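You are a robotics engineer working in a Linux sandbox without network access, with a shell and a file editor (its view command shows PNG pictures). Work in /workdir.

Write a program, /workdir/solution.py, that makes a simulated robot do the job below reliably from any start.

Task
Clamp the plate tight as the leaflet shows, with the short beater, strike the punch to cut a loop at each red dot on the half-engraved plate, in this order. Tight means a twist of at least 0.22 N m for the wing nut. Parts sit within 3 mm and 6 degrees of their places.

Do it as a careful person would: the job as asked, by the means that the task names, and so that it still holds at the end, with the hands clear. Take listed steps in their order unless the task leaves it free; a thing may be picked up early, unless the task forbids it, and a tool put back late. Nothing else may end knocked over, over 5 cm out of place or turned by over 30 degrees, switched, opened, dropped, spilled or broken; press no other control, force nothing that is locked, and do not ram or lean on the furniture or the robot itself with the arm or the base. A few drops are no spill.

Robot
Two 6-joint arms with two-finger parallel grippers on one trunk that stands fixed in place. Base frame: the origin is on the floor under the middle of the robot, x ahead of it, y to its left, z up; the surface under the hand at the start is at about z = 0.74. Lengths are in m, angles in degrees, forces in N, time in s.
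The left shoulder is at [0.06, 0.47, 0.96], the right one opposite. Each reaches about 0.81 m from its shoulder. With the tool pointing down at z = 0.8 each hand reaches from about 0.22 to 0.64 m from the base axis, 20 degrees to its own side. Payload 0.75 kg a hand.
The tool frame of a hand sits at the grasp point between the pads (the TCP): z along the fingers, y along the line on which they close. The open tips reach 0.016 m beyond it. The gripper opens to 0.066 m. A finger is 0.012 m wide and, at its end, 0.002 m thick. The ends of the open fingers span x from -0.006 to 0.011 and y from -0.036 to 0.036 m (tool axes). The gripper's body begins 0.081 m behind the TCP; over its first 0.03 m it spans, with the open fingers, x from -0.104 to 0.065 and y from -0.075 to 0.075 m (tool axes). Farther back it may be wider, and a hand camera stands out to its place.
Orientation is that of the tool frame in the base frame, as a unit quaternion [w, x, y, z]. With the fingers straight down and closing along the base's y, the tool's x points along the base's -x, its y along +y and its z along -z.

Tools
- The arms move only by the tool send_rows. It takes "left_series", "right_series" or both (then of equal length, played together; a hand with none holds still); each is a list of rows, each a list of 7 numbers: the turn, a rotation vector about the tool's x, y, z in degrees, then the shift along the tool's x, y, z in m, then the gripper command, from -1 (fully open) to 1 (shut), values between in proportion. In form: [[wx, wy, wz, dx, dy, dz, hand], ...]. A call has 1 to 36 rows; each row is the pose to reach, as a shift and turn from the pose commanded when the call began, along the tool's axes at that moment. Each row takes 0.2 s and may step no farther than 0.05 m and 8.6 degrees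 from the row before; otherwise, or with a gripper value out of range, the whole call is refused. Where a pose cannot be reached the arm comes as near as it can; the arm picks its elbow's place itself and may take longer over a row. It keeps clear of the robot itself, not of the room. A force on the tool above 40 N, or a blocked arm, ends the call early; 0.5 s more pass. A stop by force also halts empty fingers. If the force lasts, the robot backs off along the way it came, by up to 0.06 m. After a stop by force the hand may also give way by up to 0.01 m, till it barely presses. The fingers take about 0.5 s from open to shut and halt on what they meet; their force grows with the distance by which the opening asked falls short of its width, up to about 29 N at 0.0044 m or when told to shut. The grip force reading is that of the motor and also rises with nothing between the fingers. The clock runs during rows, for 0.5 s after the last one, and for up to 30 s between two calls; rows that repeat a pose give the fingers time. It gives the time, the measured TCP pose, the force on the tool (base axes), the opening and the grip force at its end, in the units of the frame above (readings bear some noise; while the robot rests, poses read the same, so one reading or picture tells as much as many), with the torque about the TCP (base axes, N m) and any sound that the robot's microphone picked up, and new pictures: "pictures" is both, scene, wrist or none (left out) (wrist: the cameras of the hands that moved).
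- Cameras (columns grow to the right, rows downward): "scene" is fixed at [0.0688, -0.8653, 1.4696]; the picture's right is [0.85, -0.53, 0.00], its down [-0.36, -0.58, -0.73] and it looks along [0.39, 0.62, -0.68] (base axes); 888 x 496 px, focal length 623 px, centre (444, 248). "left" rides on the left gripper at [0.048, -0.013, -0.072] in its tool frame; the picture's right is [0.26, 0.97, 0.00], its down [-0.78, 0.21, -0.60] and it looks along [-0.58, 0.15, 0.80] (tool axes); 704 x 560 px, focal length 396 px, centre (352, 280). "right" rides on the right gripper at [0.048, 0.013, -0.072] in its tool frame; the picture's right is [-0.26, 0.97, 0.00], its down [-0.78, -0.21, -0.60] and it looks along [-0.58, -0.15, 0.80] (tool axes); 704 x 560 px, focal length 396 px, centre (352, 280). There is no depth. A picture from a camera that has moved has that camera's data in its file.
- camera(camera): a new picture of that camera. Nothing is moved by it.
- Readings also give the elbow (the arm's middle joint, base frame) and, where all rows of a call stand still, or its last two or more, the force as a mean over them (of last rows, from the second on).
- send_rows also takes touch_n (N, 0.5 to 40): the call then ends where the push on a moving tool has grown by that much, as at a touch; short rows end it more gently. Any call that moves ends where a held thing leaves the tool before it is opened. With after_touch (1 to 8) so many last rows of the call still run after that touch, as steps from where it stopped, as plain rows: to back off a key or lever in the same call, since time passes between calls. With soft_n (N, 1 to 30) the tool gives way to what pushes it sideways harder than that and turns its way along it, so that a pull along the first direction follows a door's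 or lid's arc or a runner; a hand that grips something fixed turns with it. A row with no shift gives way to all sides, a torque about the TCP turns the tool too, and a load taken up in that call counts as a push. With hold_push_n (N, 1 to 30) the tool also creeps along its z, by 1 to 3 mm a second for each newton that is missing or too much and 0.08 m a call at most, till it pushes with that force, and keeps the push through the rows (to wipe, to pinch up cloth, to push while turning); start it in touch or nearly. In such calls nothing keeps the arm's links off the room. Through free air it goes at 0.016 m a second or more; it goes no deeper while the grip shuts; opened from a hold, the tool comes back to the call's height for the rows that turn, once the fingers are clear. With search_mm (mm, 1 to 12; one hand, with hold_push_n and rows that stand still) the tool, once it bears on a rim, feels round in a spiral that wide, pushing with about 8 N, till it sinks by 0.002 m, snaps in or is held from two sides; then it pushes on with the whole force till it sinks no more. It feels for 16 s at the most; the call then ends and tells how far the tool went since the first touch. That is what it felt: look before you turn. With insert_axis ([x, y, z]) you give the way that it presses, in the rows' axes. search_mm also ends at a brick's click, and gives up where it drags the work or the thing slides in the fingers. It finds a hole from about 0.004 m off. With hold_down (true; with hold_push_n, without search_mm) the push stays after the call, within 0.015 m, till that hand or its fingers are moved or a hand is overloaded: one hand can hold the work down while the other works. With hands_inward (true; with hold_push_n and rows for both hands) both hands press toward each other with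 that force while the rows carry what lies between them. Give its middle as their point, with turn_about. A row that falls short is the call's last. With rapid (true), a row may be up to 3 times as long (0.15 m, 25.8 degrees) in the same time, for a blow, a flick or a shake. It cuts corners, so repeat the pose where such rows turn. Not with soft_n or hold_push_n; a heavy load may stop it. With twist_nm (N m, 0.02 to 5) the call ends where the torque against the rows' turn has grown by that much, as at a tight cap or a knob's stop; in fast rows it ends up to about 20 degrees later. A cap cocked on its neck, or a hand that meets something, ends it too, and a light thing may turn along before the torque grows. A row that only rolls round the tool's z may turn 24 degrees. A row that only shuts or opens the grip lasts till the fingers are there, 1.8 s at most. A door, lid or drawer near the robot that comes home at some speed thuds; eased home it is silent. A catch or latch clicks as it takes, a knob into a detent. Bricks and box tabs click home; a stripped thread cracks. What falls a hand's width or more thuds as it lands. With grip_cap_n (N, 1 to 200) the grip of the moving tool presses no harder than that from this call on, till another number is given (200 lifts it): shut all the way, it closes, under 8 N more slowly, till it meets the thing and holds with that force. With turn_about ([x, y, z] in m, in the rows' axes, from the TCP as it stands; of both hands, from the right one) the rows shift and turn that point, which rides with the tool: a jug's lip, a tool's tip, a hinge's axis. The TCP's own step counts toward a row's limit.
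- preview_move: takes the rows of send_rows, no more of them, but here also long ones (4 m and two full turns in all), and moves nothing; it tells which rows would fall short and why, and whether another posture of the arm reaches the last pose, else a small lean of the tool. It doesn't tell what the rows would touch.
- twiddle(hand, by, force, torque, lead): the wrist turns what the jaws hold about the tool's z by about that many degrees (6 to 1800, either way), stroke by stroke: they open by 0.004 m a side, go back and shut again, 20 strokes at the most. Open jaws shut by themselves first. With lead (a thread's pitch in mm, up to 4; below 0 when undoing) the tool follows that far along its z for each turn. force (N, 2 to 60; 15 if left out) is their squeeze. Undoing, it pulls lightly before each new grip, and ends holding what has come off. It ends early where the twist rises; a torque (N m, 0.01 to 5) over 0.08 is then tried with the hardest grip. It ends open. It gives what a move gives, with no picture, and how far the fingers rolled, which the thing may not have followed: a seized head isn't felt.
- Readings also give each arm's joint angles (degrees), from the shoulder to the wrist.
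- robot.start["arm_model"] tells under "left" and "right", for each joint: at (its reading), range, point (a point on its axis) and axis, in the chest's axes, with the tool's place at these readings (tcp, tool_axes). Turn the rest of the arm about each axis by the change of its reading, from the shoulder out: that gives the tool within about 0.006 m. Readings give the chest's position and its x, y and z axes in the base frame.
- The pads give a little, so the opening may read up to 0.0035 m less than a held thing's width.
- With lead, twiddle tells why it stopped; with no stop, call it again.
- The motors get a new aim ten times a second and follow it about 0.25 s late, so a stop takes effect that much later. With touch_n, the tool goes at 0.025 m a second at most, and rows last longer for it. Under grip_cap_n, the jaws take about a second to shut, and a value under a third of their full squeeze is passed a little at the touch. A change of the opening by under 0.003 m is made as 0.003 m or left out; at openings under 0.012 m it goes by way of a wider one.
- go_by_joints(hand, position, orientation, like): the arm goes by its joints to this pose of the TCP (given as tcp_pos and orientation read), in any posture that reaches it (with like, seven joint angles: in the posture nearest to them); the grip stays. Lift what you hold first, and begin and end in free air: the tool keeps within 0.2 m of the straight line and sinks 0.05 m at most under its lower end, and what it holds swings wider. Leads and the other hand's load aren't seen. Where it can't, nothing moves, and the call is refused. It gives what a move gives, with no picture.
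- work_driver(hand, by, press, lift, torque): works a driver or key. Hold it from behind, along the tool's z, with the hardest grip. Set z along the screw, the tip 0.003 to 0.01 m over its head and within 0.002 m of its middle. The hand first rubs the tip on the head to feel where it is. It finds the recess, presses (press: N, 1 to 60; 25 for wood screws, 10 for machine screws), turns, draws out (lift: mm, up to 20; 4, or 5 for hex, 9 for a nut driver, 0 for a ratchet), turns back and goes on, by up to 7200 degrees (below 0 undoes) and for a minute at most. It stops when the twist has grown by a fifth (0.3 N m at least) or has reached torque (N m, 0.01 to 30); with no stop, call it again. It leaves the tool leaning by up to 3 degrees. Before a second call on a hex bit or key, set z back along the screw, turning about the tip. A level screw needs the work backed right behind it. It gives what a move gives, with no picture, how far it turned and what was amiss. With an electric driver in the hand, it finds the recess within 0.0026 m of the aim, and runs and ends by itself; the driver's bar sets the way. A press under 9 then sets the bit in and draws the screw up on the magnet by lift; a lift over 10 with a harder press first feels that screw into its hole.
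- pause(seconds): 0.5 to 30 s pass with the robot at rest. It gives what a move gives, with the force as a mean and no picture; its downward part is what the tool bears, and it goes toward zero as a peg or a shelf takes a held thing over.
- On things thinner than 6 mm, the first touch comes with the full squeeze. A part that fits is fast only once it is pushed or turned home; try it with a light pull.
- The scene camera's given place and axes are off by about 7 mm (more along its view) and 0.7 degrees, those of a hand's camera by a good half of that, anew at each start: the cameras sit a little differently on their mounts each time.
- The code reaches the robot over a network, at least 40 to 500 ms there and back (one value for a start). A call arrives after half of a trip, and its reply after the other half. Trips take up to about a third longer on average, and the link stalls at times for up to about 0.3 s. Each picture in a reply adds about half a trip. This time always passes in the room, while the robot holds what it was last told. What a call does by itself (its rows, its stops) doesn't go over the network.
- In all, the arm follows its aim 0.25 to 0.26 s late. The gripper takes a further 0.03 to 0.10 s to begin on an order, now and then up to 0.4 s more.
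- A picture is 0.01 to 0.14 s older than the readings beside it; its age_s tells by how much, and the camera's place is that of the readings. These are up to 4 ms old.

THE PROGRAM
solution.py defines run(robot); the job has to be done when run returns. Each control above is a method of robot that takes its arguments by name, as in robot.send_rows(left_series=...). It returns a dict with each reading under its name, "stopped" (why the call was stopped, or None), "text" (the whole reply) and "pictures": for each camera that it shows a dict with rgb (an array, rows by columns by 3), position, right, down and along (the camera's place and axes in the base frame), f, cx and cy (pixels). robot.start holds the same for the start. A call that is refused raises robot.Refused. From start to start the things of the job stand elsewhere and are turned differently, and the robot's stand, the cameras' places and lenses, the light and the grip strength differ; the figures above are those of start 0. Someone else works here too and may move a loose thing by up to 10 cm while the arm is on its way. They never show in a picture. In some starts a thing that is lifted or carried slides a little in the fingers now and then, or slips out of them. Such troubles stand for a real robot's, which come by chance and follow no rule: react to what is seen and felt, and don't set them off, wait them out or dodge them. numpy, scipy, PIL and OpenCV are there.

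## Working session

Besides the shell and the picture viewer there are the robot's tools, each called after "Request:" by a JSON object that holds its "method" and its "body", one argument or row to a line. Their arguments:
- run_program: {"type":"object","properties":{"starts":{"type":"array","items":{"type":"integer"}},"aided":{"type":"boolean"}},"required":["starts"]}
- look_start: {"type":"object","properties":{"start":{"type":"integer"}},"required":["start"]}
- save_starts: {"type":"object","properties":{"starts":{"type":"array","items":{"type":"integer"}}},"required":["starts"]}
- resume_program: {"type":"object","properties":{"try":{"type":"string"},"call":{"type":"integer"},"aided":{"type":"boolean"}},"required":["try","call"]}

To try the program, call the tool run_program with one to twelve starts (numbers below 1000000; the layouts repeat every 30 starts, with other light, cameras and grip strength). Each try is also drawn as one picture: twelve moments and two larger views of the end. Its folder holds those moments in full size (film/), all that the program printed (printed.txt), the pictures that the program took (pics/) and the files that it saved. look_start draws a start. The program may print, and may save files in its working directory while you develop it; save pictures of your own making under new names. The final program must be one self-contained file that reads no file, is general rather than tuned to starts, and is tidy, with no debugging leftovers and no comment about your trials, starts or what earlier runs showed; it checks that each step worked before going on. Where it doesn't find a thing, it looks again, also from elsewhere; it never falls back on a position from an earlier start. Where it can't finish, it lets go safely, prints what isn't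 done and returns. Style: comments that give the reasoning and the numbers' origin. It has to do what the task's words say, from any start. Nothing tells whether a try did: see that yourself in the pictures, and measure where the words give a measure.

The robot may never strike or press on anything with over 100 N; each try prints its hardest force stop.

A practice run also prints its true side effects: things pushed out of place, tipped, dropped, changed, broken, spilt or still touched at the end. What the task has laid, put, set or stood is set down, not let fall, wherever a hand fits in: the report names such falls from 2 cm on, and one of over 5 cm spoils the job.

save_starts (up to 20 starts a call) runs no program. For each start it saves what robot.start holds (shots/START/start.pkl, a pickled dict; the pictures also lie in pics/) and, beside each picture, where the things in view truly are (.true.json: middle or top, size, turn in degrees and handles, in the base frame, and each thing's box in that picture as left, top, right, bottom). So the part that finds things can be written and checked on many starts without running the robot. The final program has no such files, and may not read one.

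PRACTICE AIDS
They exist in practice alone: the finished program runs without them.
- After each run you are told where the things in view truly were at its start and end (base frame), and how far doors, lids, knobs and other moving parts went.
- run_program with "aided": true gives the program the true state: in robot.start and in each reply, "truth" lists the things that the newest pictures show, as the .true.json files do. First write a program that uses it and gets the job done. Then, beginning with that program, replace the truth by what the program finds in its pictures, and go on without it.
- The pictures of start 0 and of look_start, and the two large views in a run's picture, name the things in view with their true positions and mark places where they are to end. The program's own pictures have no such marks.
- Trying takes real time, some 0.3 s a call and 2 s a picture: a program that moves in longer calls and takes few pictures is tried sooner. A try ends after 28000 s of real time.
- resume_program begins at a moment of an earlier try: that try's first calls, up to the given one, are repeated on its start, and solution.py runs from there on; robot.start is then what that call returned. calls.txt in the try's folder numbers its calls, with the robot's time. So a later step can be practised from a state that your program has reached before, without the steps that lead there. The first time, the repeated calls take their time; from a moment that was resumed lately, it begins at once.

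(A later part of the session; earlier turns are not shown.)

```bash
cd /workdir; cat src/40_arm.py src/90_run.py
```

```text
# ----------------------------------------------------------------------------------------------
# Moving an arm. Plans are in true joint angles; the motors read these less the calibrated
# offsets, and are commanded that much further as their friction will hold them back.
# ----------------------------------------------------------------------------------------------

SHOULDER_JOINT = np.array([0, 1.0, 0, 0, 0, 0])


def quaternion_pose(p, q):
    T = shift(p)
    T[:3, :3] = Rotation.from_quat([*q[1:], q[0]]).as_matrix()
    return T


class Arm:
    def __init__(self, robot, side):
        self.robot, self.side = robot, side
        self.offsets = np.zeros(6)
        self.hold, self.load = None, 0.0        # what is in the hand, and its mass in kg
        self.grip = -1.0
        self.learned = np.zeros((2, 6))         # lag beyond the model, going up and going down
        self.read(robot.start)
        picture = robot.start["pictures"][side]
        camera = shift(picture["position"])
        axes = np.array([picture[k] for k in ("right", "down", "along")]).T
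        camera[:3, :3] = Rotation.from_matrix(axes).as_matrix()
        self.nominal_mount = inv(self.reported) @ camera
        self.mount = self.nominal_mount.copy()
        self.rebase(self.reported, self.motors)

    def rebase(self, command, command_q, adrift=True):
        self.command, self.command_q = command, command_q.copy()
        self.aim = self.q                       # the posture that the command is meant to give
        self.way = np.zeros(6)                  # the way each joint last went
        self.adrift = adrift                    # whether the robot's own command may differ from this one

    # -- readings --

    def read(self, reply):
        self.reply, s = reply, self.side
        self.reported = quaternion_pose(reply[s + "_tcp_pos"], reply[s + "_orientation"])
        self.opening, self.force = reply[s + "_gripper_width"], np.array(reply[s + "_ft_force"])
        # The angles are rounded to 0.1 degrees, which is 1 mm at the tool; the pose refines them.
        q = np.delete(reply[s + "_joint angles"], 2) * JOINT_SIGN[s]
        T = fk(s, q)
        miss = np.r_[pos(self.reported) - pos(T), untwist(self.reported @ inv(T))[3:]]
        weight = 1 / np.array([1e-4] * 3 + [1e-3] * 3)
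        J = jacobian(s, q) * weight[:, None]
        self.motors = q + np.linalg.solve(J.T @ J + np.eye(6) / 0.05 ** 2, J.T @ (miss * weight))

    @property
    def q(self):
        return self.motors + self.offsets

    @property
    def tool(self):
        return fk(self.side, self.q)

    def look(self):
        """A picture with the arm at rest."""
        self.view = View(self, self.send([self.command], pictures="wrist")["pictures"][self.side])
        return self.view

    # -- commands --

    def call(self, control, **arguments):
        try:
            self.read(control(**arguments))
        except self.robot.Refused as refusal:
            self.adrift = True
            raise Stopped(str(refusal)) from refusal
        if self.reply["stopped"]:
            # After a stop the robot takes a measured pose as its command.
            self.rebase(self.reported, self.motors)
            raise (Lost if "left the tool" in self.reply["stopped"] else Stopped)(self.reply["stopped"])

    def neutral(self, q):
        """The command under which the joints stay at a posture, with their friction to spare both ways."""
        return q - self.offsets - (self.lag(q, np.ones(6)) + self.lag(q, -np.ones(6))) / 2

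    def anchor(self, q):
        """Goes to a posture by an absolute command. Rows count from the robot's last command, which it
        changes without saying to what after a stop or at the end of its reach."""
        command_q = self.neutral(q)
        T = fk(self.side, command_q)
        x, y, z, w = Rotation.from_matrix(T[:3, :3]).as_quat().tolist()
        like = np.insert(q * JOINT_SIGN[self.side], 2, 0).tolist()
        self.call(self.robot.go_by_joints, hand=self.side, position=pos(T).tolist(), orientation=[w, x, y, z],
                  like=like)
        self.rebase(T, command_q, False)

    def send(self, poses, **options):
        """Commands these poses, one a row, in as many calls as it takes."""
        for first in range(0, len(poses), 36):
            batch = poses[first:first + 36]
            steps = untwist(inv(self.command) @ np.array(batch))
            rows = np.c_[np.degrees(steps[:, 3:]), steps[:, :3], np.full(len(batch), self.grip)]
            self.call(self.robot.send_rows, **{self.side + "_series": rows.tolist()}, **options)
            self.command = batch[-1]
        return self.reply

    def lag(self, q, way):
        """Degrees by which each motor comes to rest off its command, going one way or the other.

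        Measured in slow moves through free air; it grows with the torque that a joint bears.
        """
        g = gravity_torque(self.side, q, self.load)
        up = [-0.13, 0.085 * g[1] - 0.4, -0.15, 0.5 * g[3] - 0.15, 0.5 * g[4] - 0.1, -0.1]
        down = [0.15, 0.24 * g[1] + 0.6, 0.15 * g[2], 0.5 * g[3] + 0.15, 0.5 * g[4] + 0.28, 0.1]
        return np.where(way > 0, up + self.learned[0], down + self.learned[1])

    def rows(self, first, last, rapid=False):
        """Poses from one command to the next. A row may step 0.05 m and 8.6 degrees, or 24 if it only
        rolls; a rapid one thrice that."""
        span = untwist(inv(fk(self.side, first)) @ fk(self.side, last))
        most = 8.2 if (last - first)[:5].any() else 23
        share = max(np.linalg.norm(span[:3]) / 0.047, np.degrees(np.linalg.norm(span[3:])) / most)
        return list(fk(self.side, np.linspace(first, last, int(share / (3 if rapid else 1)) + 2)[1:]))

    def drive(self, q, path, speed, hold=1, **options):
        """Commands the way from posture q through others, at so many metres a row at the most."""
        command_q, way, poses = self.command_q, self.way, [self.command]
        for goal in path:
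            change = goal - q
            moves = abs(change) > 0.03          # a third of an encoder step
            way = np.where(moves, np.sign(change), way)
            span = np.linalg.norm(pos(fk(self.side, q)) - pos(fk(self.side, goal)))
            rows, share = np.ceil(max(span / speed, abs(change).max() / speed / 400, 1)), 0.0
            while share < 0.999:
                step = 1 / rows
                if change[1] < -0.03 and not options.get("rapid"):
                    # A shoulder that is asked to lift faster than it can trips the force stop.
                    reserve = lifting_reserve(self.side, q + change * share, self.load)
                    step = min(step, max(2 * reserve, 0.6) / -change[1])
                share = min(share + step, 1)
                via = q + change * share
                aim = np.where(moves, via - self.offsets - self.lag(via, way), command_q)
                poses += self.rows(command_q, aim, options.get("rapid"))
                command_q = aim
            q = np.where(moves, goal, q)
        self.send(poses[1:] + poses[-1:] * hold, **options)
        self.command_q, self.way, self.aim = command_q, way, q

    def follow(self, path, speed=0.04, **options):
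        """Moves through postures in free air."""
        if self.adrift:
            with contextlib.suppress(Stopped):
                before = self.q
                self.anchor(self.q)
                dbg("anchor", self.q - before)
        leg = path[-1] - ([self.q] + list(path))[-2]
        self.drive(self.q, path, speed, **options)
        self.adrift = np.linalg.norm(pos(self.tool - fk(self.side, self.aim))) > 12 * MM
        if self.adrift: dbg("ADRIFT", self.side, speed, self.q - self.aim, self.q.round())
        # Only slow last legs show the friction; fast ones overshoot.
        if speed <= 0.015 and not self.adrift:
            miss = np.clip(self.q - self.aim, -0.5, 0.5) * (abs(leg) > 0.4) * 0.35
            self.learned = np.clip(self.learned + [miss * (self.way > 0), miss * (self.way < 0)], -0.8, 0.8)

    def ease(self, path, speed=0.004, **options):
        """Slow moves in or near contact. They go on from the last aim and not from the readings,
        so the soft joints give way to what the hand meets."""
        self.drive(self.aim, path, speed, **options)

    def relax(self):
        """Takes the strain off whatever the hand touches: the joints are told to stay where they are."""
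        q, command_q = self.q, self.neutral(self.q)
        self.send(self.rows(self.command_q, command_q))
        self.command_q, self.aim, self.way = command_q, q, np.zeros(6)

    def stir(self, radius):
        """Draws a small circle with waist and wrist, while shoulder and elbow keep their push. The more
        level the hand, the flatter the circle, since the wrist would only bob it up and down."""
        share = np.array([0.3, 0, 0, 1, 1, 0])
        slopes = jacobian(self.side, self.aim)[:3] * share * [[1], [1], [0.7]]
        steer = share[:, None] * np.linalg.pinv(np.r_[slopes, 0.2 * MM * np.eye(6)])[:, :2]
        middle = self.aim
        self.ease([middle + steer @ polar(radius, a) for a in range(0, 361, 45)] + [middle], 0.01)

    def dipped(self, q, depth):
        """The posture in which the shoulder alone has taken the tool down by so much."""
        return q + SHOULDER_JOINT * depth / -jacobian(self.side, q)[2, 1]

    def descend(self, landing, beyond=0.0, speed=0.003):
        """Comes down to a posture by the shoulder, and is told to go `beyond` it. Small steps first
        take up the friction, which varies by several millimetres; the rest is then followed exactly."""
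        start, drop = self.tool[2, 3], self.tool[2, 3] - fk(self.side, landing)[2, 3]
        # The first step starts from the present command, or half a degree short of where the shoulder should give.
        expected = self.lag(self.q, np.ones(6))[1]
        spare = (self.motors - self.command_q)[1] - expected if self.way[1] > 0 else 0.5
        self.aim = self.q - SHOULDER_JOINT * spare
        for _ in range(8):
            self.ease([self.dipped(self.aim, 2.5 * MM)], speed)
            if start - self.tool[2, 3] > MM:
                break
        dbg("descend", _, spare, (self.q - self.aim)[1], (start - self.tool[2, 3]) * 1e3, drop * 1e3)
        self.ease([self.dipped(self.aim, max(drop - start + self.tool[2, 3], 0) + beyond)], speed)
        short = drop - start + self.tool[2, 3]
        if short > 1.5 * MM and not beyond:
            self.ease([self.dipped(self.aim, min(short, 6 * MM))], speed)

    def line_up(self, T, height, point=np.zeros(3), tolerance=0.6 * MM):
        """Gets ready to come down onto a pose by the shoulder alone; gives the posture down there.

        The shoulder moves smoothly, but the other joints stick and then jump by half a degree,
        some 2 mm at the tool. So they are set beforehand: the wrist is drawn back and brought up
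        again till the shoulder's arc takes `point` (tool frame) through its place.
        """
        ideal = posture(self.side, T, self.q, point)
        change = self.dipped(ideal, -height) - self.q
        change *= abs(change) > [0.3, 0.15, 0.7, 2, 2, 2]
        if change.any():
            self.follow([self.q + change], 0.01)

        def askew(q):
            return np.degrees(np.linalg.norm(untwist(fk(self.side, q) @ inv(fk(self.side, ideal)))[3:]))

        for attempt in range(8):
            landing = posture(self.side, T, self.q, point, keep=(0, 2, 3, 4, 5))
            miss = np.linalg.norm(pos((fk(self.side, landing) - T) @ shift(point)))
            better = posture(self.side, T, self.q, point, keep=(0, 2))
            if askew(better) > 2.5:             # the wrist of a level hand cannot make up for the elbow
                better = posture(self.side, T, self.q, point, keep=(0,))
            change = self.dipped(better, -height) - self.q
            square = askew(landing) < 1.2 or abs(change[2:]).max() < 1
            if attempt == 7 or (square and miss < tolerance * (1 + attempt / 6)):
                dbg("line_up", attempt, miss * 1e3, askew(landing))
                return landing
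            moves = abs(change) > [1, 0, 0.1, 0.1, 0.1, 0.4]
            # The shoulder joins in only where the hand would otherwise end up too low.
            moves[1] = change[1] < self.dipped(self.q, -height / 2)[1] - self.q[1]
            self.follow([self.q + (change - [0, 0.5, 0.8, 1.1, 1.1, 1.1]) * moves, self.q + change * moves], 0.008)

    def line(self, start, end, step=0.015, **how):
        """Postures along a straight line between two tool poses, without the first."""
        span = np.r_[pos(end) - pos(start), untwist(end @ inv(start))[3:]]
        n = int(max(np.linalg.norm(span[:3]) / step, np.degrees(np.linalg.norm(span[3:])) / 10)) + 1
        path = [self.q]
        for k in range(1, n + 1):
            path.append(posture(self.side, about(pos(start), twist(span * k / n)) @ start, path[-1], **how))
        return path[1:]

    def rise(self, height, speed=0.012):
        self.follow(self.line(self.tool, shift(height * EZ) @ self.tool, 0.01), speed)

    def open_to(self, opening):
        """Sets the fingers' opening for the moves that follow."""
        self.grip = float(np.clip(1 - 2 * opening / MAX_OPENING, -1, 1))

    def set_grip(self, opening, **options):
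        """Opens or shuts the fingers with the arm at rest."""
        self.open_to(opening)
        self.send([self.command] * 3, **options)


# ----------------------------------------------------------------------------------------------
# The job
# ----------------------------------------------------------------------------------------------

def let_go(shop):
    """Puts back whatever the hands hold, and takes them out of the way."""
    for arm in sorted(2 * list(shop.arms.values()), key=lambda arm: arm is shop.waiting):
        try:
            if arm.hold and arm.hold.thing.name == "punch":
                return_punch(arm.hold, arm.hold.origin)
            elif arm.hold:
                put_back(arm.hold)
            shop.park(arm)
        except Failed as trouble:
            get_clear(shop, trouble)


def run(robot):
    """Builds the clamp in the leaflet's order, tightens it, and cuts the three loops."""
    shop, places = Shop(robot), leaflet_places()
    to_do = ["put the clamp together", "tighten the wing nuts", "cut the loops and put the tools back"]
    try:
        shop.survey()
        fetch_early(shop, places)
        for place in places:
            fit_part(shop, place)
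        to_do.pop(0)
        tighten_clamp(shop, places)
        to_do.pop(0)
        Chasing(shop).finish()
        to_do.pop(0)
    except Exception as trouble:                # whatever it is, the hands still have to let go safely
        dbg("GIVE UP", trouble, __import__("traceback").format_exc() * (not isinstance(trouble, Failed)))
        note("giving up:", trouble)
    let_go(shop)
    note("not done: " + "; ".join(to_do) if to_do else "done")
```

```bash
cd /workdir; sed -n '1,250p' src/85_strike.py
```

```text
# ----------------------------------------------------------------------------------------------
# Striking the punch. One hand holds it from the side, well under its head. The other holds the
# beater at its balance and strikes with the thick end; between blows it stands aside, and its
# camera tells where the tip is and what has become of the dot.
# ----------------------------------------------------------------------------------------------

KINDS["punch"] = Kind("punch", PUNCH, 0.1, 11.6,
                      [(pinch((0, 0, z), 0, p, 6), abs(p - 74) / 15 + (z - 60) / 15)
                       for p in (68, 74, 80) for z in (60, 66, 72)], ROUND, play=((4, 0.5, 0.8), (1, 1.5, 1)))
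KINDS["punch"].wide = 45 * MM                   # its head and its lean in the stand must pass too
# Off the table it can be taken only with the very ends of the fingers.
FALLEN_PUNCH = Kind("punch", PUNCH, 0.1, 12, [(pinch((0, 0, 75), 0, p, d), abs(p - 70) / 15 + (d - 11) / 2)
                                              for p in (55, 62, 70, 78) for d in (11, 12.5)], ROUND)
KINDS["beater"] = Kind("beater", BEATER, 0.3, 46,
                       [(pinch((x, 0, 19), yaw, p, 4), steep(p) + abs(x - 16) / 12)
                        for p in PITCHES[:-3] for x in (10, 16, 22) for yaw in (0, 180)], np.eye(4),
                       play=((8, 2, 2), (1, 6, 1)))
KINDS["beater"].held_shape = BEATER.plain(2.5)
PUNCH_IN_GLARE = PUNCH.plain(1.2)
PUNCH_LENGTH = PUNCH.corners[:, 2].max()
FACE = turn(1, 90) @ shift(-125 * MM, 0, -21 * MM)      # the beater as it stands on its thick end
SWING = 0.16                                    # height from which it strikes
# How far the command of a blow goes beyond the punch's head, row by row. A blow that dwells there is
# harder, but it bends the wrist, and that turns the beater in the fingers.
BLOWS = ([0.07], [0.06, 0.06], [0.07, 0.07], [0.08, 0.08], [0.08, 0.08])


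def plan_strikes(shop, punch, beater, dots, holding=None):
    """The moves that take punch and beater, unless `holding` has taken the punch already.
    Each ends at the turn in which the tool is held over the dots."""
    holder = holding.side if holding else shop.nearest_arm(punch.middle).side
    striker = SIDES[holder == SIDES[0]]
    starts = {thing: start_station(shop, thing, shop.terrain(thing)) for thing in (punch, beater)}
    skin = np.concatenate([cover(solid, 8 * MM) for solid in BEATER.solids])

    def moves(thing, side, costs):
        """From the costs at the dots, by grip and turn: the moves, the cheapest first."""
        kind, start, k = KINDS[thing.name], starts[thing], SIDES.index(side)
        costs = costs + (start.costs[k] + kind.grip_costs)[:, None]
        for grip, spin in zip(*np.unravel_index(np.argsort(costs, None), costs.shape)):
            yield SimpleNamespace(kind=kind, side=side, grip=kind.grips[grip], cost=costs[grip, spin],
                                  start=start.poses[start.choice[k, grip]], end=ROUND[spin])

    def striking(holding, dot):
        """What each grip and turn of the beater costs with the other hand holding the punch on a dot."""
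        q = ik(holder, shift(dot) @ holding.end @ holding.grip)
        terrain = Terrain(shop.standing(punch, beater) + arm_shapes(holder, q, holding.kind.width))
        kind, heads = KINDS["beater"], shift(dot + PUNCH_LENGTH * EZ) @ ROUND @ FACE
        # A blow ends below the head, where the shoulder bears more; 50 g more load allow for that.
        costs = pose_costs(striker, heads @ kind.grips[:, None], terrain, (kind.width,), kind.mass + 0.05, SWING)
        # Beater and fingers have to pass that hand, the more widely the better, and a blow overshoots.
        for aside, cost in ((0, np.inf), (5, 0.8), (10, 0.4)):
            swayed = shift(circle(aside * MM, -aside * MM, n=6))[:, None, None] @ heads
            for T, points in ((swayed, skin), (swayed @ kind.grips[:, None], finger_points(kind.width)[::4])):
                gaps = terrain.gap(terrain.wide, T.reshape(-1, 4, 4), points).reshape(T.shape[:3])
                costs += np.where(gaps.min(0) < 2 * MM, cost if points is skin else min(cost, 1), 0)
        return costs

    kind = KINDS["punch"]
    tools = shift(dots)[:, None, None] @ ROUND @ kind.grips[:, None]
    costs = pose_costs(holder, tools, shop.terrain(punch, beater), (kind.width,), kind.mass, 0.07).max(0)
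    best, best_cost = None, np.inf
    for first in [holding] if holding else itertools.islice(moves(punch, holder, costs), 12):
        if first.cost < best_cost - 0.5:
            second = next(moves(beater, striker, np.max([striking(first, dot) for dot in dots], 0)))
            if first.cost + second.cost < best_cost:
                best, best_cost = (first, second), first.cost + second.cost
    if best is None:
        raise Failed("the hands do not reach the dots with punch and beater")
    return best


def find_dot(view, near):
    """The middle of a red dot, 6 mm across, and by how much it is redder than the brass round it."""
    chart = Chart(near[:2] - 0.012, near[:2] + 0.012, near[2], 0.2 * MM)
    F, seen = chart.lay(view)
    redder = chart.band(F[..., 1], seen, 0, 3)[0] - chart.band(F[..., 1], seen, 3.2, 4.5)[0]
    redder *= seen & (np.linalg.norm(chart.points - near, axis=-1) < 7 * MM)
    return chart.peak(redder), redder.max()


def find_point(view, dot, near):
    """Where the punch's dark point ends on the plate, within 5 mm of a guess; None if it does not show."""
    # In this mix of red and green, dot and brass are equally bright.
    colours = [np.median(sample(view.image, view.project(dot + circle(r * MM, 0))), 0)[:2] for r in (1.8, 4.2)]
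    light = view.image[..., :2] @ np.linalg.lstsq(colours, np.ones(2), 0.05)[0].astype(np.float32)
    # Nearly upright lines in a plane that faces the camera: the point is the one that stays dark longest.
    eye = pos(view.camera)
    across, slope = unit(np.cross(near - eye, EZ)), (eye - near)[2] / np.linalg.norm((eye - near)[:2])
    side, lean, up = np.meshgrid(np.arange(-5, 5, 0.15), np.arange(-0.15, 0.16, 0.025),
                                 np.arange(-7, 7 + 9 / slope, 0.2) * slope, indexing="ij")
    lines = (near + MM * ((side + lean * up)[..., None] * across + up[..., None] * EZ)).reshape(-1, up.shape[-1], 3)
    flank = MM * (1.3 + 0.06 * abs(up[0, 0, :, None])) * across
    left, middle, right = (sample(light, view.project(lines + s * flank)) for s in (-1, 0, 1))
    dark = np.clip(np.minimum(np.minimum(left, right), 1.2) - middle, 0, 0.45)
    k = np.argmax(np.cumsum(dark[:, ::-1] - 0.12, 1).max(1))
    steps = np.correlate(dark[k], np.r_[-np.ones(10), 0, np.ones(10)] / 10, "valid")[:51]
    ray = lines[k, 10 + np.argmax(steps)] - eye
    return eye + ray * (near - eye)[2] / ray[2] if steps.max() > 0.1 else None


def shows_loop(view, dot, others):
    """Whether a pale line runs round a dot; None if too much of the brass there is hidden or in glare."""
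    rays = dot + np.arange(2.5, 14, 0.25)[:, None, None] * circle(MM, 0)
    blue = sample(view.image[..., 2], view.project(rays))
    clear = view.inside(view.project(rays[30])) & ~view.hidden(rays[30], others) & (blue[-12:].min(0) < 215)
    # A fresh cut is at least 1.4 times as blue as the brass 2 mm beside it; grain and glare reach 1.15.
    ridges = ((blue[8:-8] + 10) / (np.maximum(blue[:-16], blue[16:]) + 10)).max(0)
    dbg("ridge", clear.mean(), np.median(ridges[clear]) if clear.any() else 0.0)
    if clear.mean() < 0.55 or 1.16 < np.median(ridges[clear]) < 1.3:
        return None
    return bool(np.median(ridges[clear]) > 1.2)


def turn_back(hold, home):
    """A blow can swing the beater round in the fingers till its thick end meets the hand. So the hand
    comes down on an arc about the thin end, which stays on the table and turns it back."""
    arm, tool, skin = hold.arm, home @ hold.grip, hold.skin
    swings = about(BEATER.corners[:, 0].min() * EX, turn(1, np.arange(-70, -5, 10)))
    arc = shift(pos(home @ swings @ hold.grip) - pos(tool)) @ tool
    hold.skin = np.r_[skin, apply(about(pos(hold.grip), turn(1, -55)), skin)]
    hold.carry(shift(0.03 * EZ) @ arc[0] @ inv(hold.grip))
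    hold.skin = skin
    arm.follow([posture(arm.side, T, arm.q) for T in arc], 0.01)


def sight_stand(shop, arm, tool=None):
    """Sees where the punch's stand is now, from near a tool pose or else from above; gives the views."""
    stand, = shop.named("stand")
    for attempt in range(3):
        if tool is None:
            views = shop.peek(arm, stand.middle + 0.06 * EZ, 0.15, -60, 10)
        else:
            shop.travel(arm, lookout(shop, arm, stand, shift(pos(stand.pose)) @ tool, shop.terrain()))
            views = [arm.look()]
        fit = refit(shop, views, stand)
        dbg("stand", stand, *views, fit, (pos(fit.pose) - pos(stand.pose)) * 1e3)
        if fit.match > 0.45:
            stand.pose = fit.pose
            return views
        shop.find_again(stand)
    raise Failed("the punch's stand is not seen clearly")


def sight_punch(shop, punch):
    """Looks for the punch in its stand; gives the views, and whether it shows there."""
    stand, = shop.named("stand")
    punch.pose = stand.pose @ shift(PUNCH_IN_STAND * EZ)
    views = sight_stand(shop, shop.nearest_arm(stand.middle))
    punch.pose = stand.pose @ shift(PUNCH_IN_STAND * EZ)
    fit = refit(shop, views, punch)
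    dbg("punch in stand?", punch, *views, fit, angle_between(fit.pose[:3, 2], EZ))
    if fit.match > 0.55 and angle_between(fit.pose[:3, 2], EZ) > 5:
        punch.pose = fit.pose
    return views, fit.match > 0.4


def find_punch(shop, punch):
    """Looks for the punch in its stand, and else wherever it may have fallen."""
    last = punch.pose
    if not sight_punch(shop, punch)[1]:
        punch.pose = shift(pos(last)) @ turn(1, 90)
        shop.find_again(punch)


def return_punch(hold, pose, bias=np.zeros(3)):
    """Stands the punch in its stand, turned as in this pose. `bias`: how far the hand has to aim
    beyond where the tip is to be, in the punch's frame."""
    shop, arm, punch = hold.shop, hold.arm, hold.thing
    shop.end_waiting()
    upright = shift(PUNCH_IN_STAND * EZ) @ turn(2, heading(pose[:3, 0]))
    sight_stand(shop, arm, upright @ hold.grip)
    seat = shift(pos(shop.named("stand")[0].pose)) @ upright
    depth = STAND.corners[:, 2].max() - PUNCH_IN_STAND
    # The camera judges worst how far away the tip is, so later tries are made nearer and farther.
    for farther in np.array([0, 4, -4, 8, -8, 0]) * MM:
        hold.carry(shift((depth + 0.015) * EZ) @ seat)
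        view = arm.look()
        fit = hold.measure(view)
        dbg("punch over stand", punch, view, fit)
        aim = seat[:3, :3] @ bias + farther * unit(pos(hold.pose - arm.tool @ arm.mount) * [1, 1, 0])
        arm.descend(hold.line_up(shift(aim + (depth - 8 * MM) * EZ) @ seat, 0.015, MM))
        if hold.above(seat) < depth - 4 * MM:
            break
        arm.rise(0.015, 0.006)
        hold.settled = hold.grip
    else:
        raise Failed("the punch does not go into its stand")
    # In the end the hole's rim guides the shaft, half way between tip and fingers.
    arm.follow(arm.line(arm.tool, shift(aim / 2 + 1.5 * MM * EZ) @ seat @ hold.grip, 0.005), 0.004)
    dbg("in stand", (pos(hold.pose) - pos(seat)) * 1e3, arm.force)
    hold.release(0.002)
    arm.set_grip(KINDS["punch"].wide)
    arm.follow(arm.line(arm.tool, arm.tool @ shift(0, 0, -0.035)), 0.01)
    punch.pose = seat
    view = arm.look()
    fit = refit(shop, [view], punch)
    dbg("punch back", punch, view, fit)
    if fit.match < 0.4:
        raise Moved(punch)


def pick_up_punch(shop, punch):
    """Takes the punch from where it has fallen to its stand."""
    kind, terrain = FALLEN_PUNCH, shop.terrain(punch)
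    seat = shop.named("stand")[0].pose @ shift(PUNCH_IN_STAND * EZ)
    for attempt in range(3):
        move = Move(kind, *(Station(kind, T, terrain, (kind.width, kind.wide)) for T in (punch.pose, seat)))
        dbg("pick up", move.side, move.cost)
        hold = np.isfinite(move.cost) and take(shop, punch, move)
        if hold:
            return return_punch(hold, move.end)
    raise Failed("no hand can pick up the punch")


class Chasing:
    """Both hands at work on the clamped plate."""

    def __init__(self, shop):
        self.shop = shop
        self.plate, = shop.named("plate")
        self.tools = shop.named("punch")[0], shop.named("beater")[0]
        self.dots = apply(self.plate.pose, DOTS)
        self.uncut, self.struck = list(range(len(DOTS))), set()
        self.holding = self.striking = None     # the plans for punch and beater
        self.home = None                        # where the beater was first taken, till it is back
        self.post = None                        # the posture in which the striking arm stands aside
        self.poor = []                          # directions from which the dots showed badly
        self.bias = np.zeros(3)                 # where the holding arm must aim, less where the dot is

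    @property
    def punch(self):
        return self.shop.hold_on(self.tools[0])

    @property
    def beater(self):
        return self.shop.hold_on(self.tools[1])

    def take_punch(self):
        shop, punch = self.shop, self.tools[0]
        for attempt in range(4):
            if self.punch:
                return
            # A second view from the side tells how far away the slim punch is.
            views = sight_punch(shop, punch)[0]
            self.holding = plan_strikes(shop, *self.tools, self.dots)[0]
            take(shop, punch, self.holding, 0.05, views)
        raise Failed("the punch could not be taken")
```

```bash
cd /workdir; sed -n '250,470p' src/85_strike.py
```

```text
        raise Failed("the punch could not be taken")

    def take_beater(self):
        shop, beater = self.shop, self.tools[1]
        for attempt in range(4):
            if self.beater:
                self.home = self.beater.origin if self.home is None else self.home
                return
            self.striking = plan_strikes(shop, *self.tools, self.dots, self.holding)[1]
            take(shop, beater, self.striking)
        raise Failed("the beater could not be taken")

    def return_beater(self):
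        if self.home is not None:
            self.take_beater()
            if self.beater.measure(self.beater.arm.look()).match < 0.45:
                turn_back(self.beater, self.home)
            set_down(self.beater, self.home)
            self.home = None

    def mind_punch(self, *poses):
        """Makes the holding arm an obstacle for the other, as it is and with the punch at these poses."""
        hold, arm = self.punch, self.punch.arm
        self.shop.waiting, self.shop.in_the_way = arm, []
        for q in [arm.q] + [ik(arm.side, T @ hold.grip) for T in poses]:
            self.shop.in_the_way += arm_shapes(arm.side, q, arm.opening) + [(PUNCH, fk(arm.side, q) @ inv(hold.grip))]

    def screens(self):
        """What may hide the punch or the plate from the striking hand's camera."""
        shop = self.shop
        return shop.solids(self.plate.middle, self.plate, *shop.named("ring"), *shop.named("anvil")) + [
            (solid, T) for shape, T in shop.in_the_way if shape is not PUNCH for solid in shape.solids]

    def aside(self, dot):
        """A posture of the striking arm from which its camera sees the tip on a dot, past the beater."""
        shop, hold, n = self.shop, self.beater, 12000
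        arm, terrain = hold.arm, shop.terrain()
        # Random turns of the hand, each with the dot at a random place in the upper part of the picture.
        yaw, lean, pitch, u, v, distance = shop.rng.uniform((-70, -35, -90, -0.75, -0.55, 0.13),
                                                            (70, 35, 90, 0.75, 0.1, 0.26), (n, 6)).T
        axes = turn(2, yaw) @ self.striking.end @ FACE @ self.striking.grip @ turn(0, lean) @ turn(1, pitch)
        sight = arm.mount @ shift(distance[:, None] * unit(np.c_[u, v, np.ones(n)]))
        tools = shift(dot - pos(axes @ sight)) @ axes
        marks = dot + np.r_[circle(5, 0, n=4), circle(13, 0, n=8), circle(7, 20, n=4), circle(7, 45, n=4)] * MM
        view, seen = imagined(arm, np.eye(4), arm.opening), apply(inv(tools), marks).reshape(-1, 3)
        beater = [(solid, inv(hold.grip)) for solid in BEATER.solids]
        clear = (view.inside(view.project(seen), 20) & ~view.hidden(seen, beater, 3 * MM)).reshape(n, -1)
        # The lines of sight have to come out of the plate inside its rim.
        eyes, rim = pos(tools @ arm.mount), pos(self.plate.pose) + 0.03 * EZ
        rays = eyes[:, None] - marks
        exits = marks + rays * np.maximum(rim - marks, 0)[:, 2:] / np.maximum(rays[..., 2:], MM)
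        clear &= np.linalg.norm((exits - rim)[..., :2], axis=-1) < PLATE.hollow[0] * MM + 3 * MM
        q = ik(arm.side, tools)
        far = abs(q - ik(arm.side, shift(dot + PUNCH_LENGTH * EZ) @ self.striking.end @ FACE @ hold.grip)).max(1)
        reserve = lifting_reserve(arm.side, q, arm.load)
        # Seen from straight above, the plate mirrors the ceiling lights.
        scores = (3 * clear.mean(1) - 5 * distance - abs(angle_between(eyes - dot, EZ) - 48) / 25 - (far / 90) ** 2
                  - (2 * np.maximum(1.2 - reserve, 0)) ** 2
                  - sum(2 * np.exp(-(angle_between(eyes - dot, way) / 18) ** 2) for way in self.poor))
        scores[(joint_room(q) < 3) | (reserve < 0.4) | ~clear[:, :4].all(1)] = -np.inf
        others, skin = self.screens(), hand_skin(arm, arm.opening)
        best, best_score = None, -np.inf
        for k in np.argsort(-scores):
            if scores[k] <= best_score:
                break
            if terrain.gap(terrain.wide, tools[k:k + 1], skin)[0] > 0.015:
                hidden = imagined(arm, tools[k], arm.opening).hidden(marks, others, 3 * MM)
                score = scores[k] - 3 * (hidden & clear[k]).mean() - 3 * (hidden | ~clear[k])[:12].mean()
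                if score > best_score:
                    best, best_score = q[k], score
        if best is None:
            raise Failed("there is no view of the punch's tip")
        dbg("aside", best_score, best)
        return best

    def watch(self, k):
        """Looks from aside till dot k shows well. Gives the view, the dot's place there, what may hide
        things, and whether its loop is cut."""
        for attempt in range(6):
            hold = self.beater
            self.post = self.aside(self.dots[k]) if self.post is None else self.post
            if abs(hold.arm.q - self.post).max() > 3:
                self.shop.travel(hold.arm, self.post)
            view = hold.arm.look()
            held = hold.measure(view)
            others = self.screens() + [(solid, hold.pose) for solid in BEATER.solids]
            fit = fit_shape([view], PLATE, self.plate.pose, freedom([2, 2, 1], [0.4] * 3), (10, 7, 5, 3, 3), others)
            dot, redder = find_dot(view, apply(fit.pose, DOTS)[k] if fit.match > 0.4 else self.dots[k])
            cut = k in self.struck and shows_loop(view, dot, others)
            dbg("watch", view, (BEATER, held), (PLATE, fit), float(redder), cut, (dot - self.dots[k]) * 1e3,
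                untwist(self.striking.grip @ inv(hold.grip)) * ([1e3] * 3 + [57.3] * 3))
            # A dot is redder by 0.4 to 0.8, but by under 0.1 where the plate mirrors a lamp.
            if redder > 0.3 and cut is not None:
                return view, dot, others, cut
            self.look_elsewhere(view, dot)
            if held.match < 0.45:
                self.poor.pop()                 # it was the beater that was in the way
                self.return_beater()
                self.take_beater()
        raise Failed("a dot on the plate is not seen clearly")

    def sight_tip(self, view, offset, dot, others):
        """Where the punch's tip stands, and whether that is exact. `offset` is how the two arms differ."""
        hold = self.punch
        for pivot in (0, 6, -6, 12, -12, 18, -18):
            grip = hold.grip @ turn(1, pivot)
            guess = shift(offset) @ hold.arm.tool @ inv(grip)
            guess[2, 3] = dot[2]
            fit = fit_shape([view], PUNCH_IN_GLARE, guess, freedom([4, 4, 0.2], [2, 2, 0.01]), (14, 9, 6, 4, 3, 3),
                            others)
            if fit.match > (0.55 if pivot else 0.45):
                dbg("tip", view, (PUNCH, fit), pivot, (pos(fit.pose) - dot) * 1e3, angle_between(fit.pose[:3, 2], EZ))
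                if pivot:
                    hold.grip = hold.settled = grip
                point = None if pivot else find_point(view, dot, pos(fit.pose))
                return pos(fit.pose) if point is None else point, point is not None
        point = find_point(view, dot, dot)
        return point, point is not None

    def stand_punch(self, k):
        """Stands the punch on dot k; gives False if the loop there turns out to be cut already."""
        hold, arm = self.punch, self.punch.arm
        view = arm.look()
        fit = hold.measure(view, ())
        dbg("punch", view, (PUNCH, fit), untwist(self.holding.grip @ inv(hold.grip)) * ([1e3] * 3 + [57.3] * 3))
        for attempt in range(12):
            goal = shift(self.dots[k] + self.bias) @ self.holding.end
            arm.descend(hold.line_up(goal, 10 * MM), 3 * MM)
            # The tip is on the plate when the hand no longer follows the shoulder's command.
            for _ in range(4):
                before = hold.above(goal)
                arm.ease([arm.dipped(arm.aim, 3 * MM)], 0.003)
                dbg("lower", before * 1e3, hold.above(goal) * 1e3)
                if before - hold.above(goal) < 1.3 * MM:
                    break
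            self.mind_punch()
            view, dot, others, cut = self.watch(k)
            if cut:
                return False
            tip, exact = self.sight_tip(view, dot - self.dots[k] - self.bias, dot, others)
            if tip is not None:
                miss = (tip - dot) * [1, 1, 0]
                self.bias = pos(hold.pose) - self.dots[k] - miss
                dbg("miss", exact, miss * 1e3, (pos(hold.pose) - pos(goal)) * 1e3, arm.force, self.bias * 1e3, tru(self.shop, self.beater.arm, 'punch'))
                # The joints' jumps scatter the tip by about a millimetre; the dot's radius is three.
                if exact and np.linalg.norm(miss) < (1.1 + 0.15 * attempt) * MM:
                    return True
            if not exact and attempt % 3 == 2:
                self.look_elsewhere(view, dot)
            arm.rise(10 * MM, 0.006)
        raise Failed("the punch does not come to stand on its dot")

    def look_elsewhere(self, view, dot):
        self.post = None
        self.poor.append(pos(view.camera) - dot)

    def blow(self, beyond):
        """One blow, by the shoulder alone. The arm trails its command by a quarter of a second, so the
        command goes some way beyond the punch's head for the beater to be at speed when it gets there."""
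        hold, arm = self.beater, self.beater.arm
        head = shift(pos(self.punch.pose @ shift(PUNCH_LENGTH * EZ)) - self.bias) @ self.striking.end @ FACE
        touch = posture(arm.side, head @ hold.grip, arm.q)
        top = arm.dipped(touch, -SWING)
        self.shop.travel(arm, top)
        depths = [beyond[0] - 0.13, *beyond, -0.015]        # 0.13 m is nearly a rapid row's limit
        with contextlib.suppress(Stopped):      # the blow has landed all the same
            arm.drive(top, [arm.dipped(touch, depth) for depth in depths], 0.15, rapid=True)
        if arm.reply["stopped"]: dbg("STOP", arm.reply["stopped"])
        arm.follow([top], 0.03)

    def cut(self, k):
        """Strikes, harder each time, till a loop shows round dot k."""
        goal = shift(self.dots[k] + self.bias) @ self.holding.end
        self.mind_punch(goal, shift(0.02 * EZ) @ goal)
        self.post = self.aside(self.dots[k])
        self.shop.travel(self.beater.arm, self.post)
        for beyond in BLOWS:
            cut = not self.stand_punch(k)
            if not cut:
                self.struck.add(k)
                self.blow(beyond)
                view, dot, _, cut = self.watch(k)
                dbg("blow", k, beyond, cut, tru(self.shop, self.beater.arm, 'punch'), tru(self.shop, self.beater.arm, 'plate'))
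                if not cut and beyond is not BLOWS[0]:
                    self.look_elsewhere(view, dot)
            self.punch.arm.rise(0.015, 0.006)
            self.mind_punch()
            if cut:
                note("cut: loop", k + 1)
                return self.uncut.remove(k)
        raise Failed("the blows cut no loop")

    def work(self):
        """Goes on from wherever the work stands."""
        shop, punch = self.shop, self.tools[0]
        if not (self.punch or shop.in_stand(punch)):
            self.return_beater()
            pick_up_punch(shop, punch)
        if self.uncut:
            self.take_punch()
            self.punch.carry(shift(self.dots[self.uncut[0]] + 0.03 * EZ) @ self.holding.end)
            self.mind_punch()
            self.take_beater()
            while self.uncut:
                self.cut(self.uncut[0])
        self.return_beater()
        if self.punch:
            return_punch(self.punch, self.punch.origin, self.bias * [1, 1, 0] @ self.holding.end[:3, :3])

    def finish(self):
        shop, missing = self.shop, []
        for attempt in range(10):
            try:
                shop.end_waiting()
                while missing:
                    (find_punch if missing[0].name == "punch" else Shop.find_again)(shop, missing[0])
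                    missing.pop(0)
                return self.work()
            except (Lost, Stopped) as trouble:
                missing += get_clear(shop, trouble)
        raise Failed("punch and beater keep slipping or catching")
```

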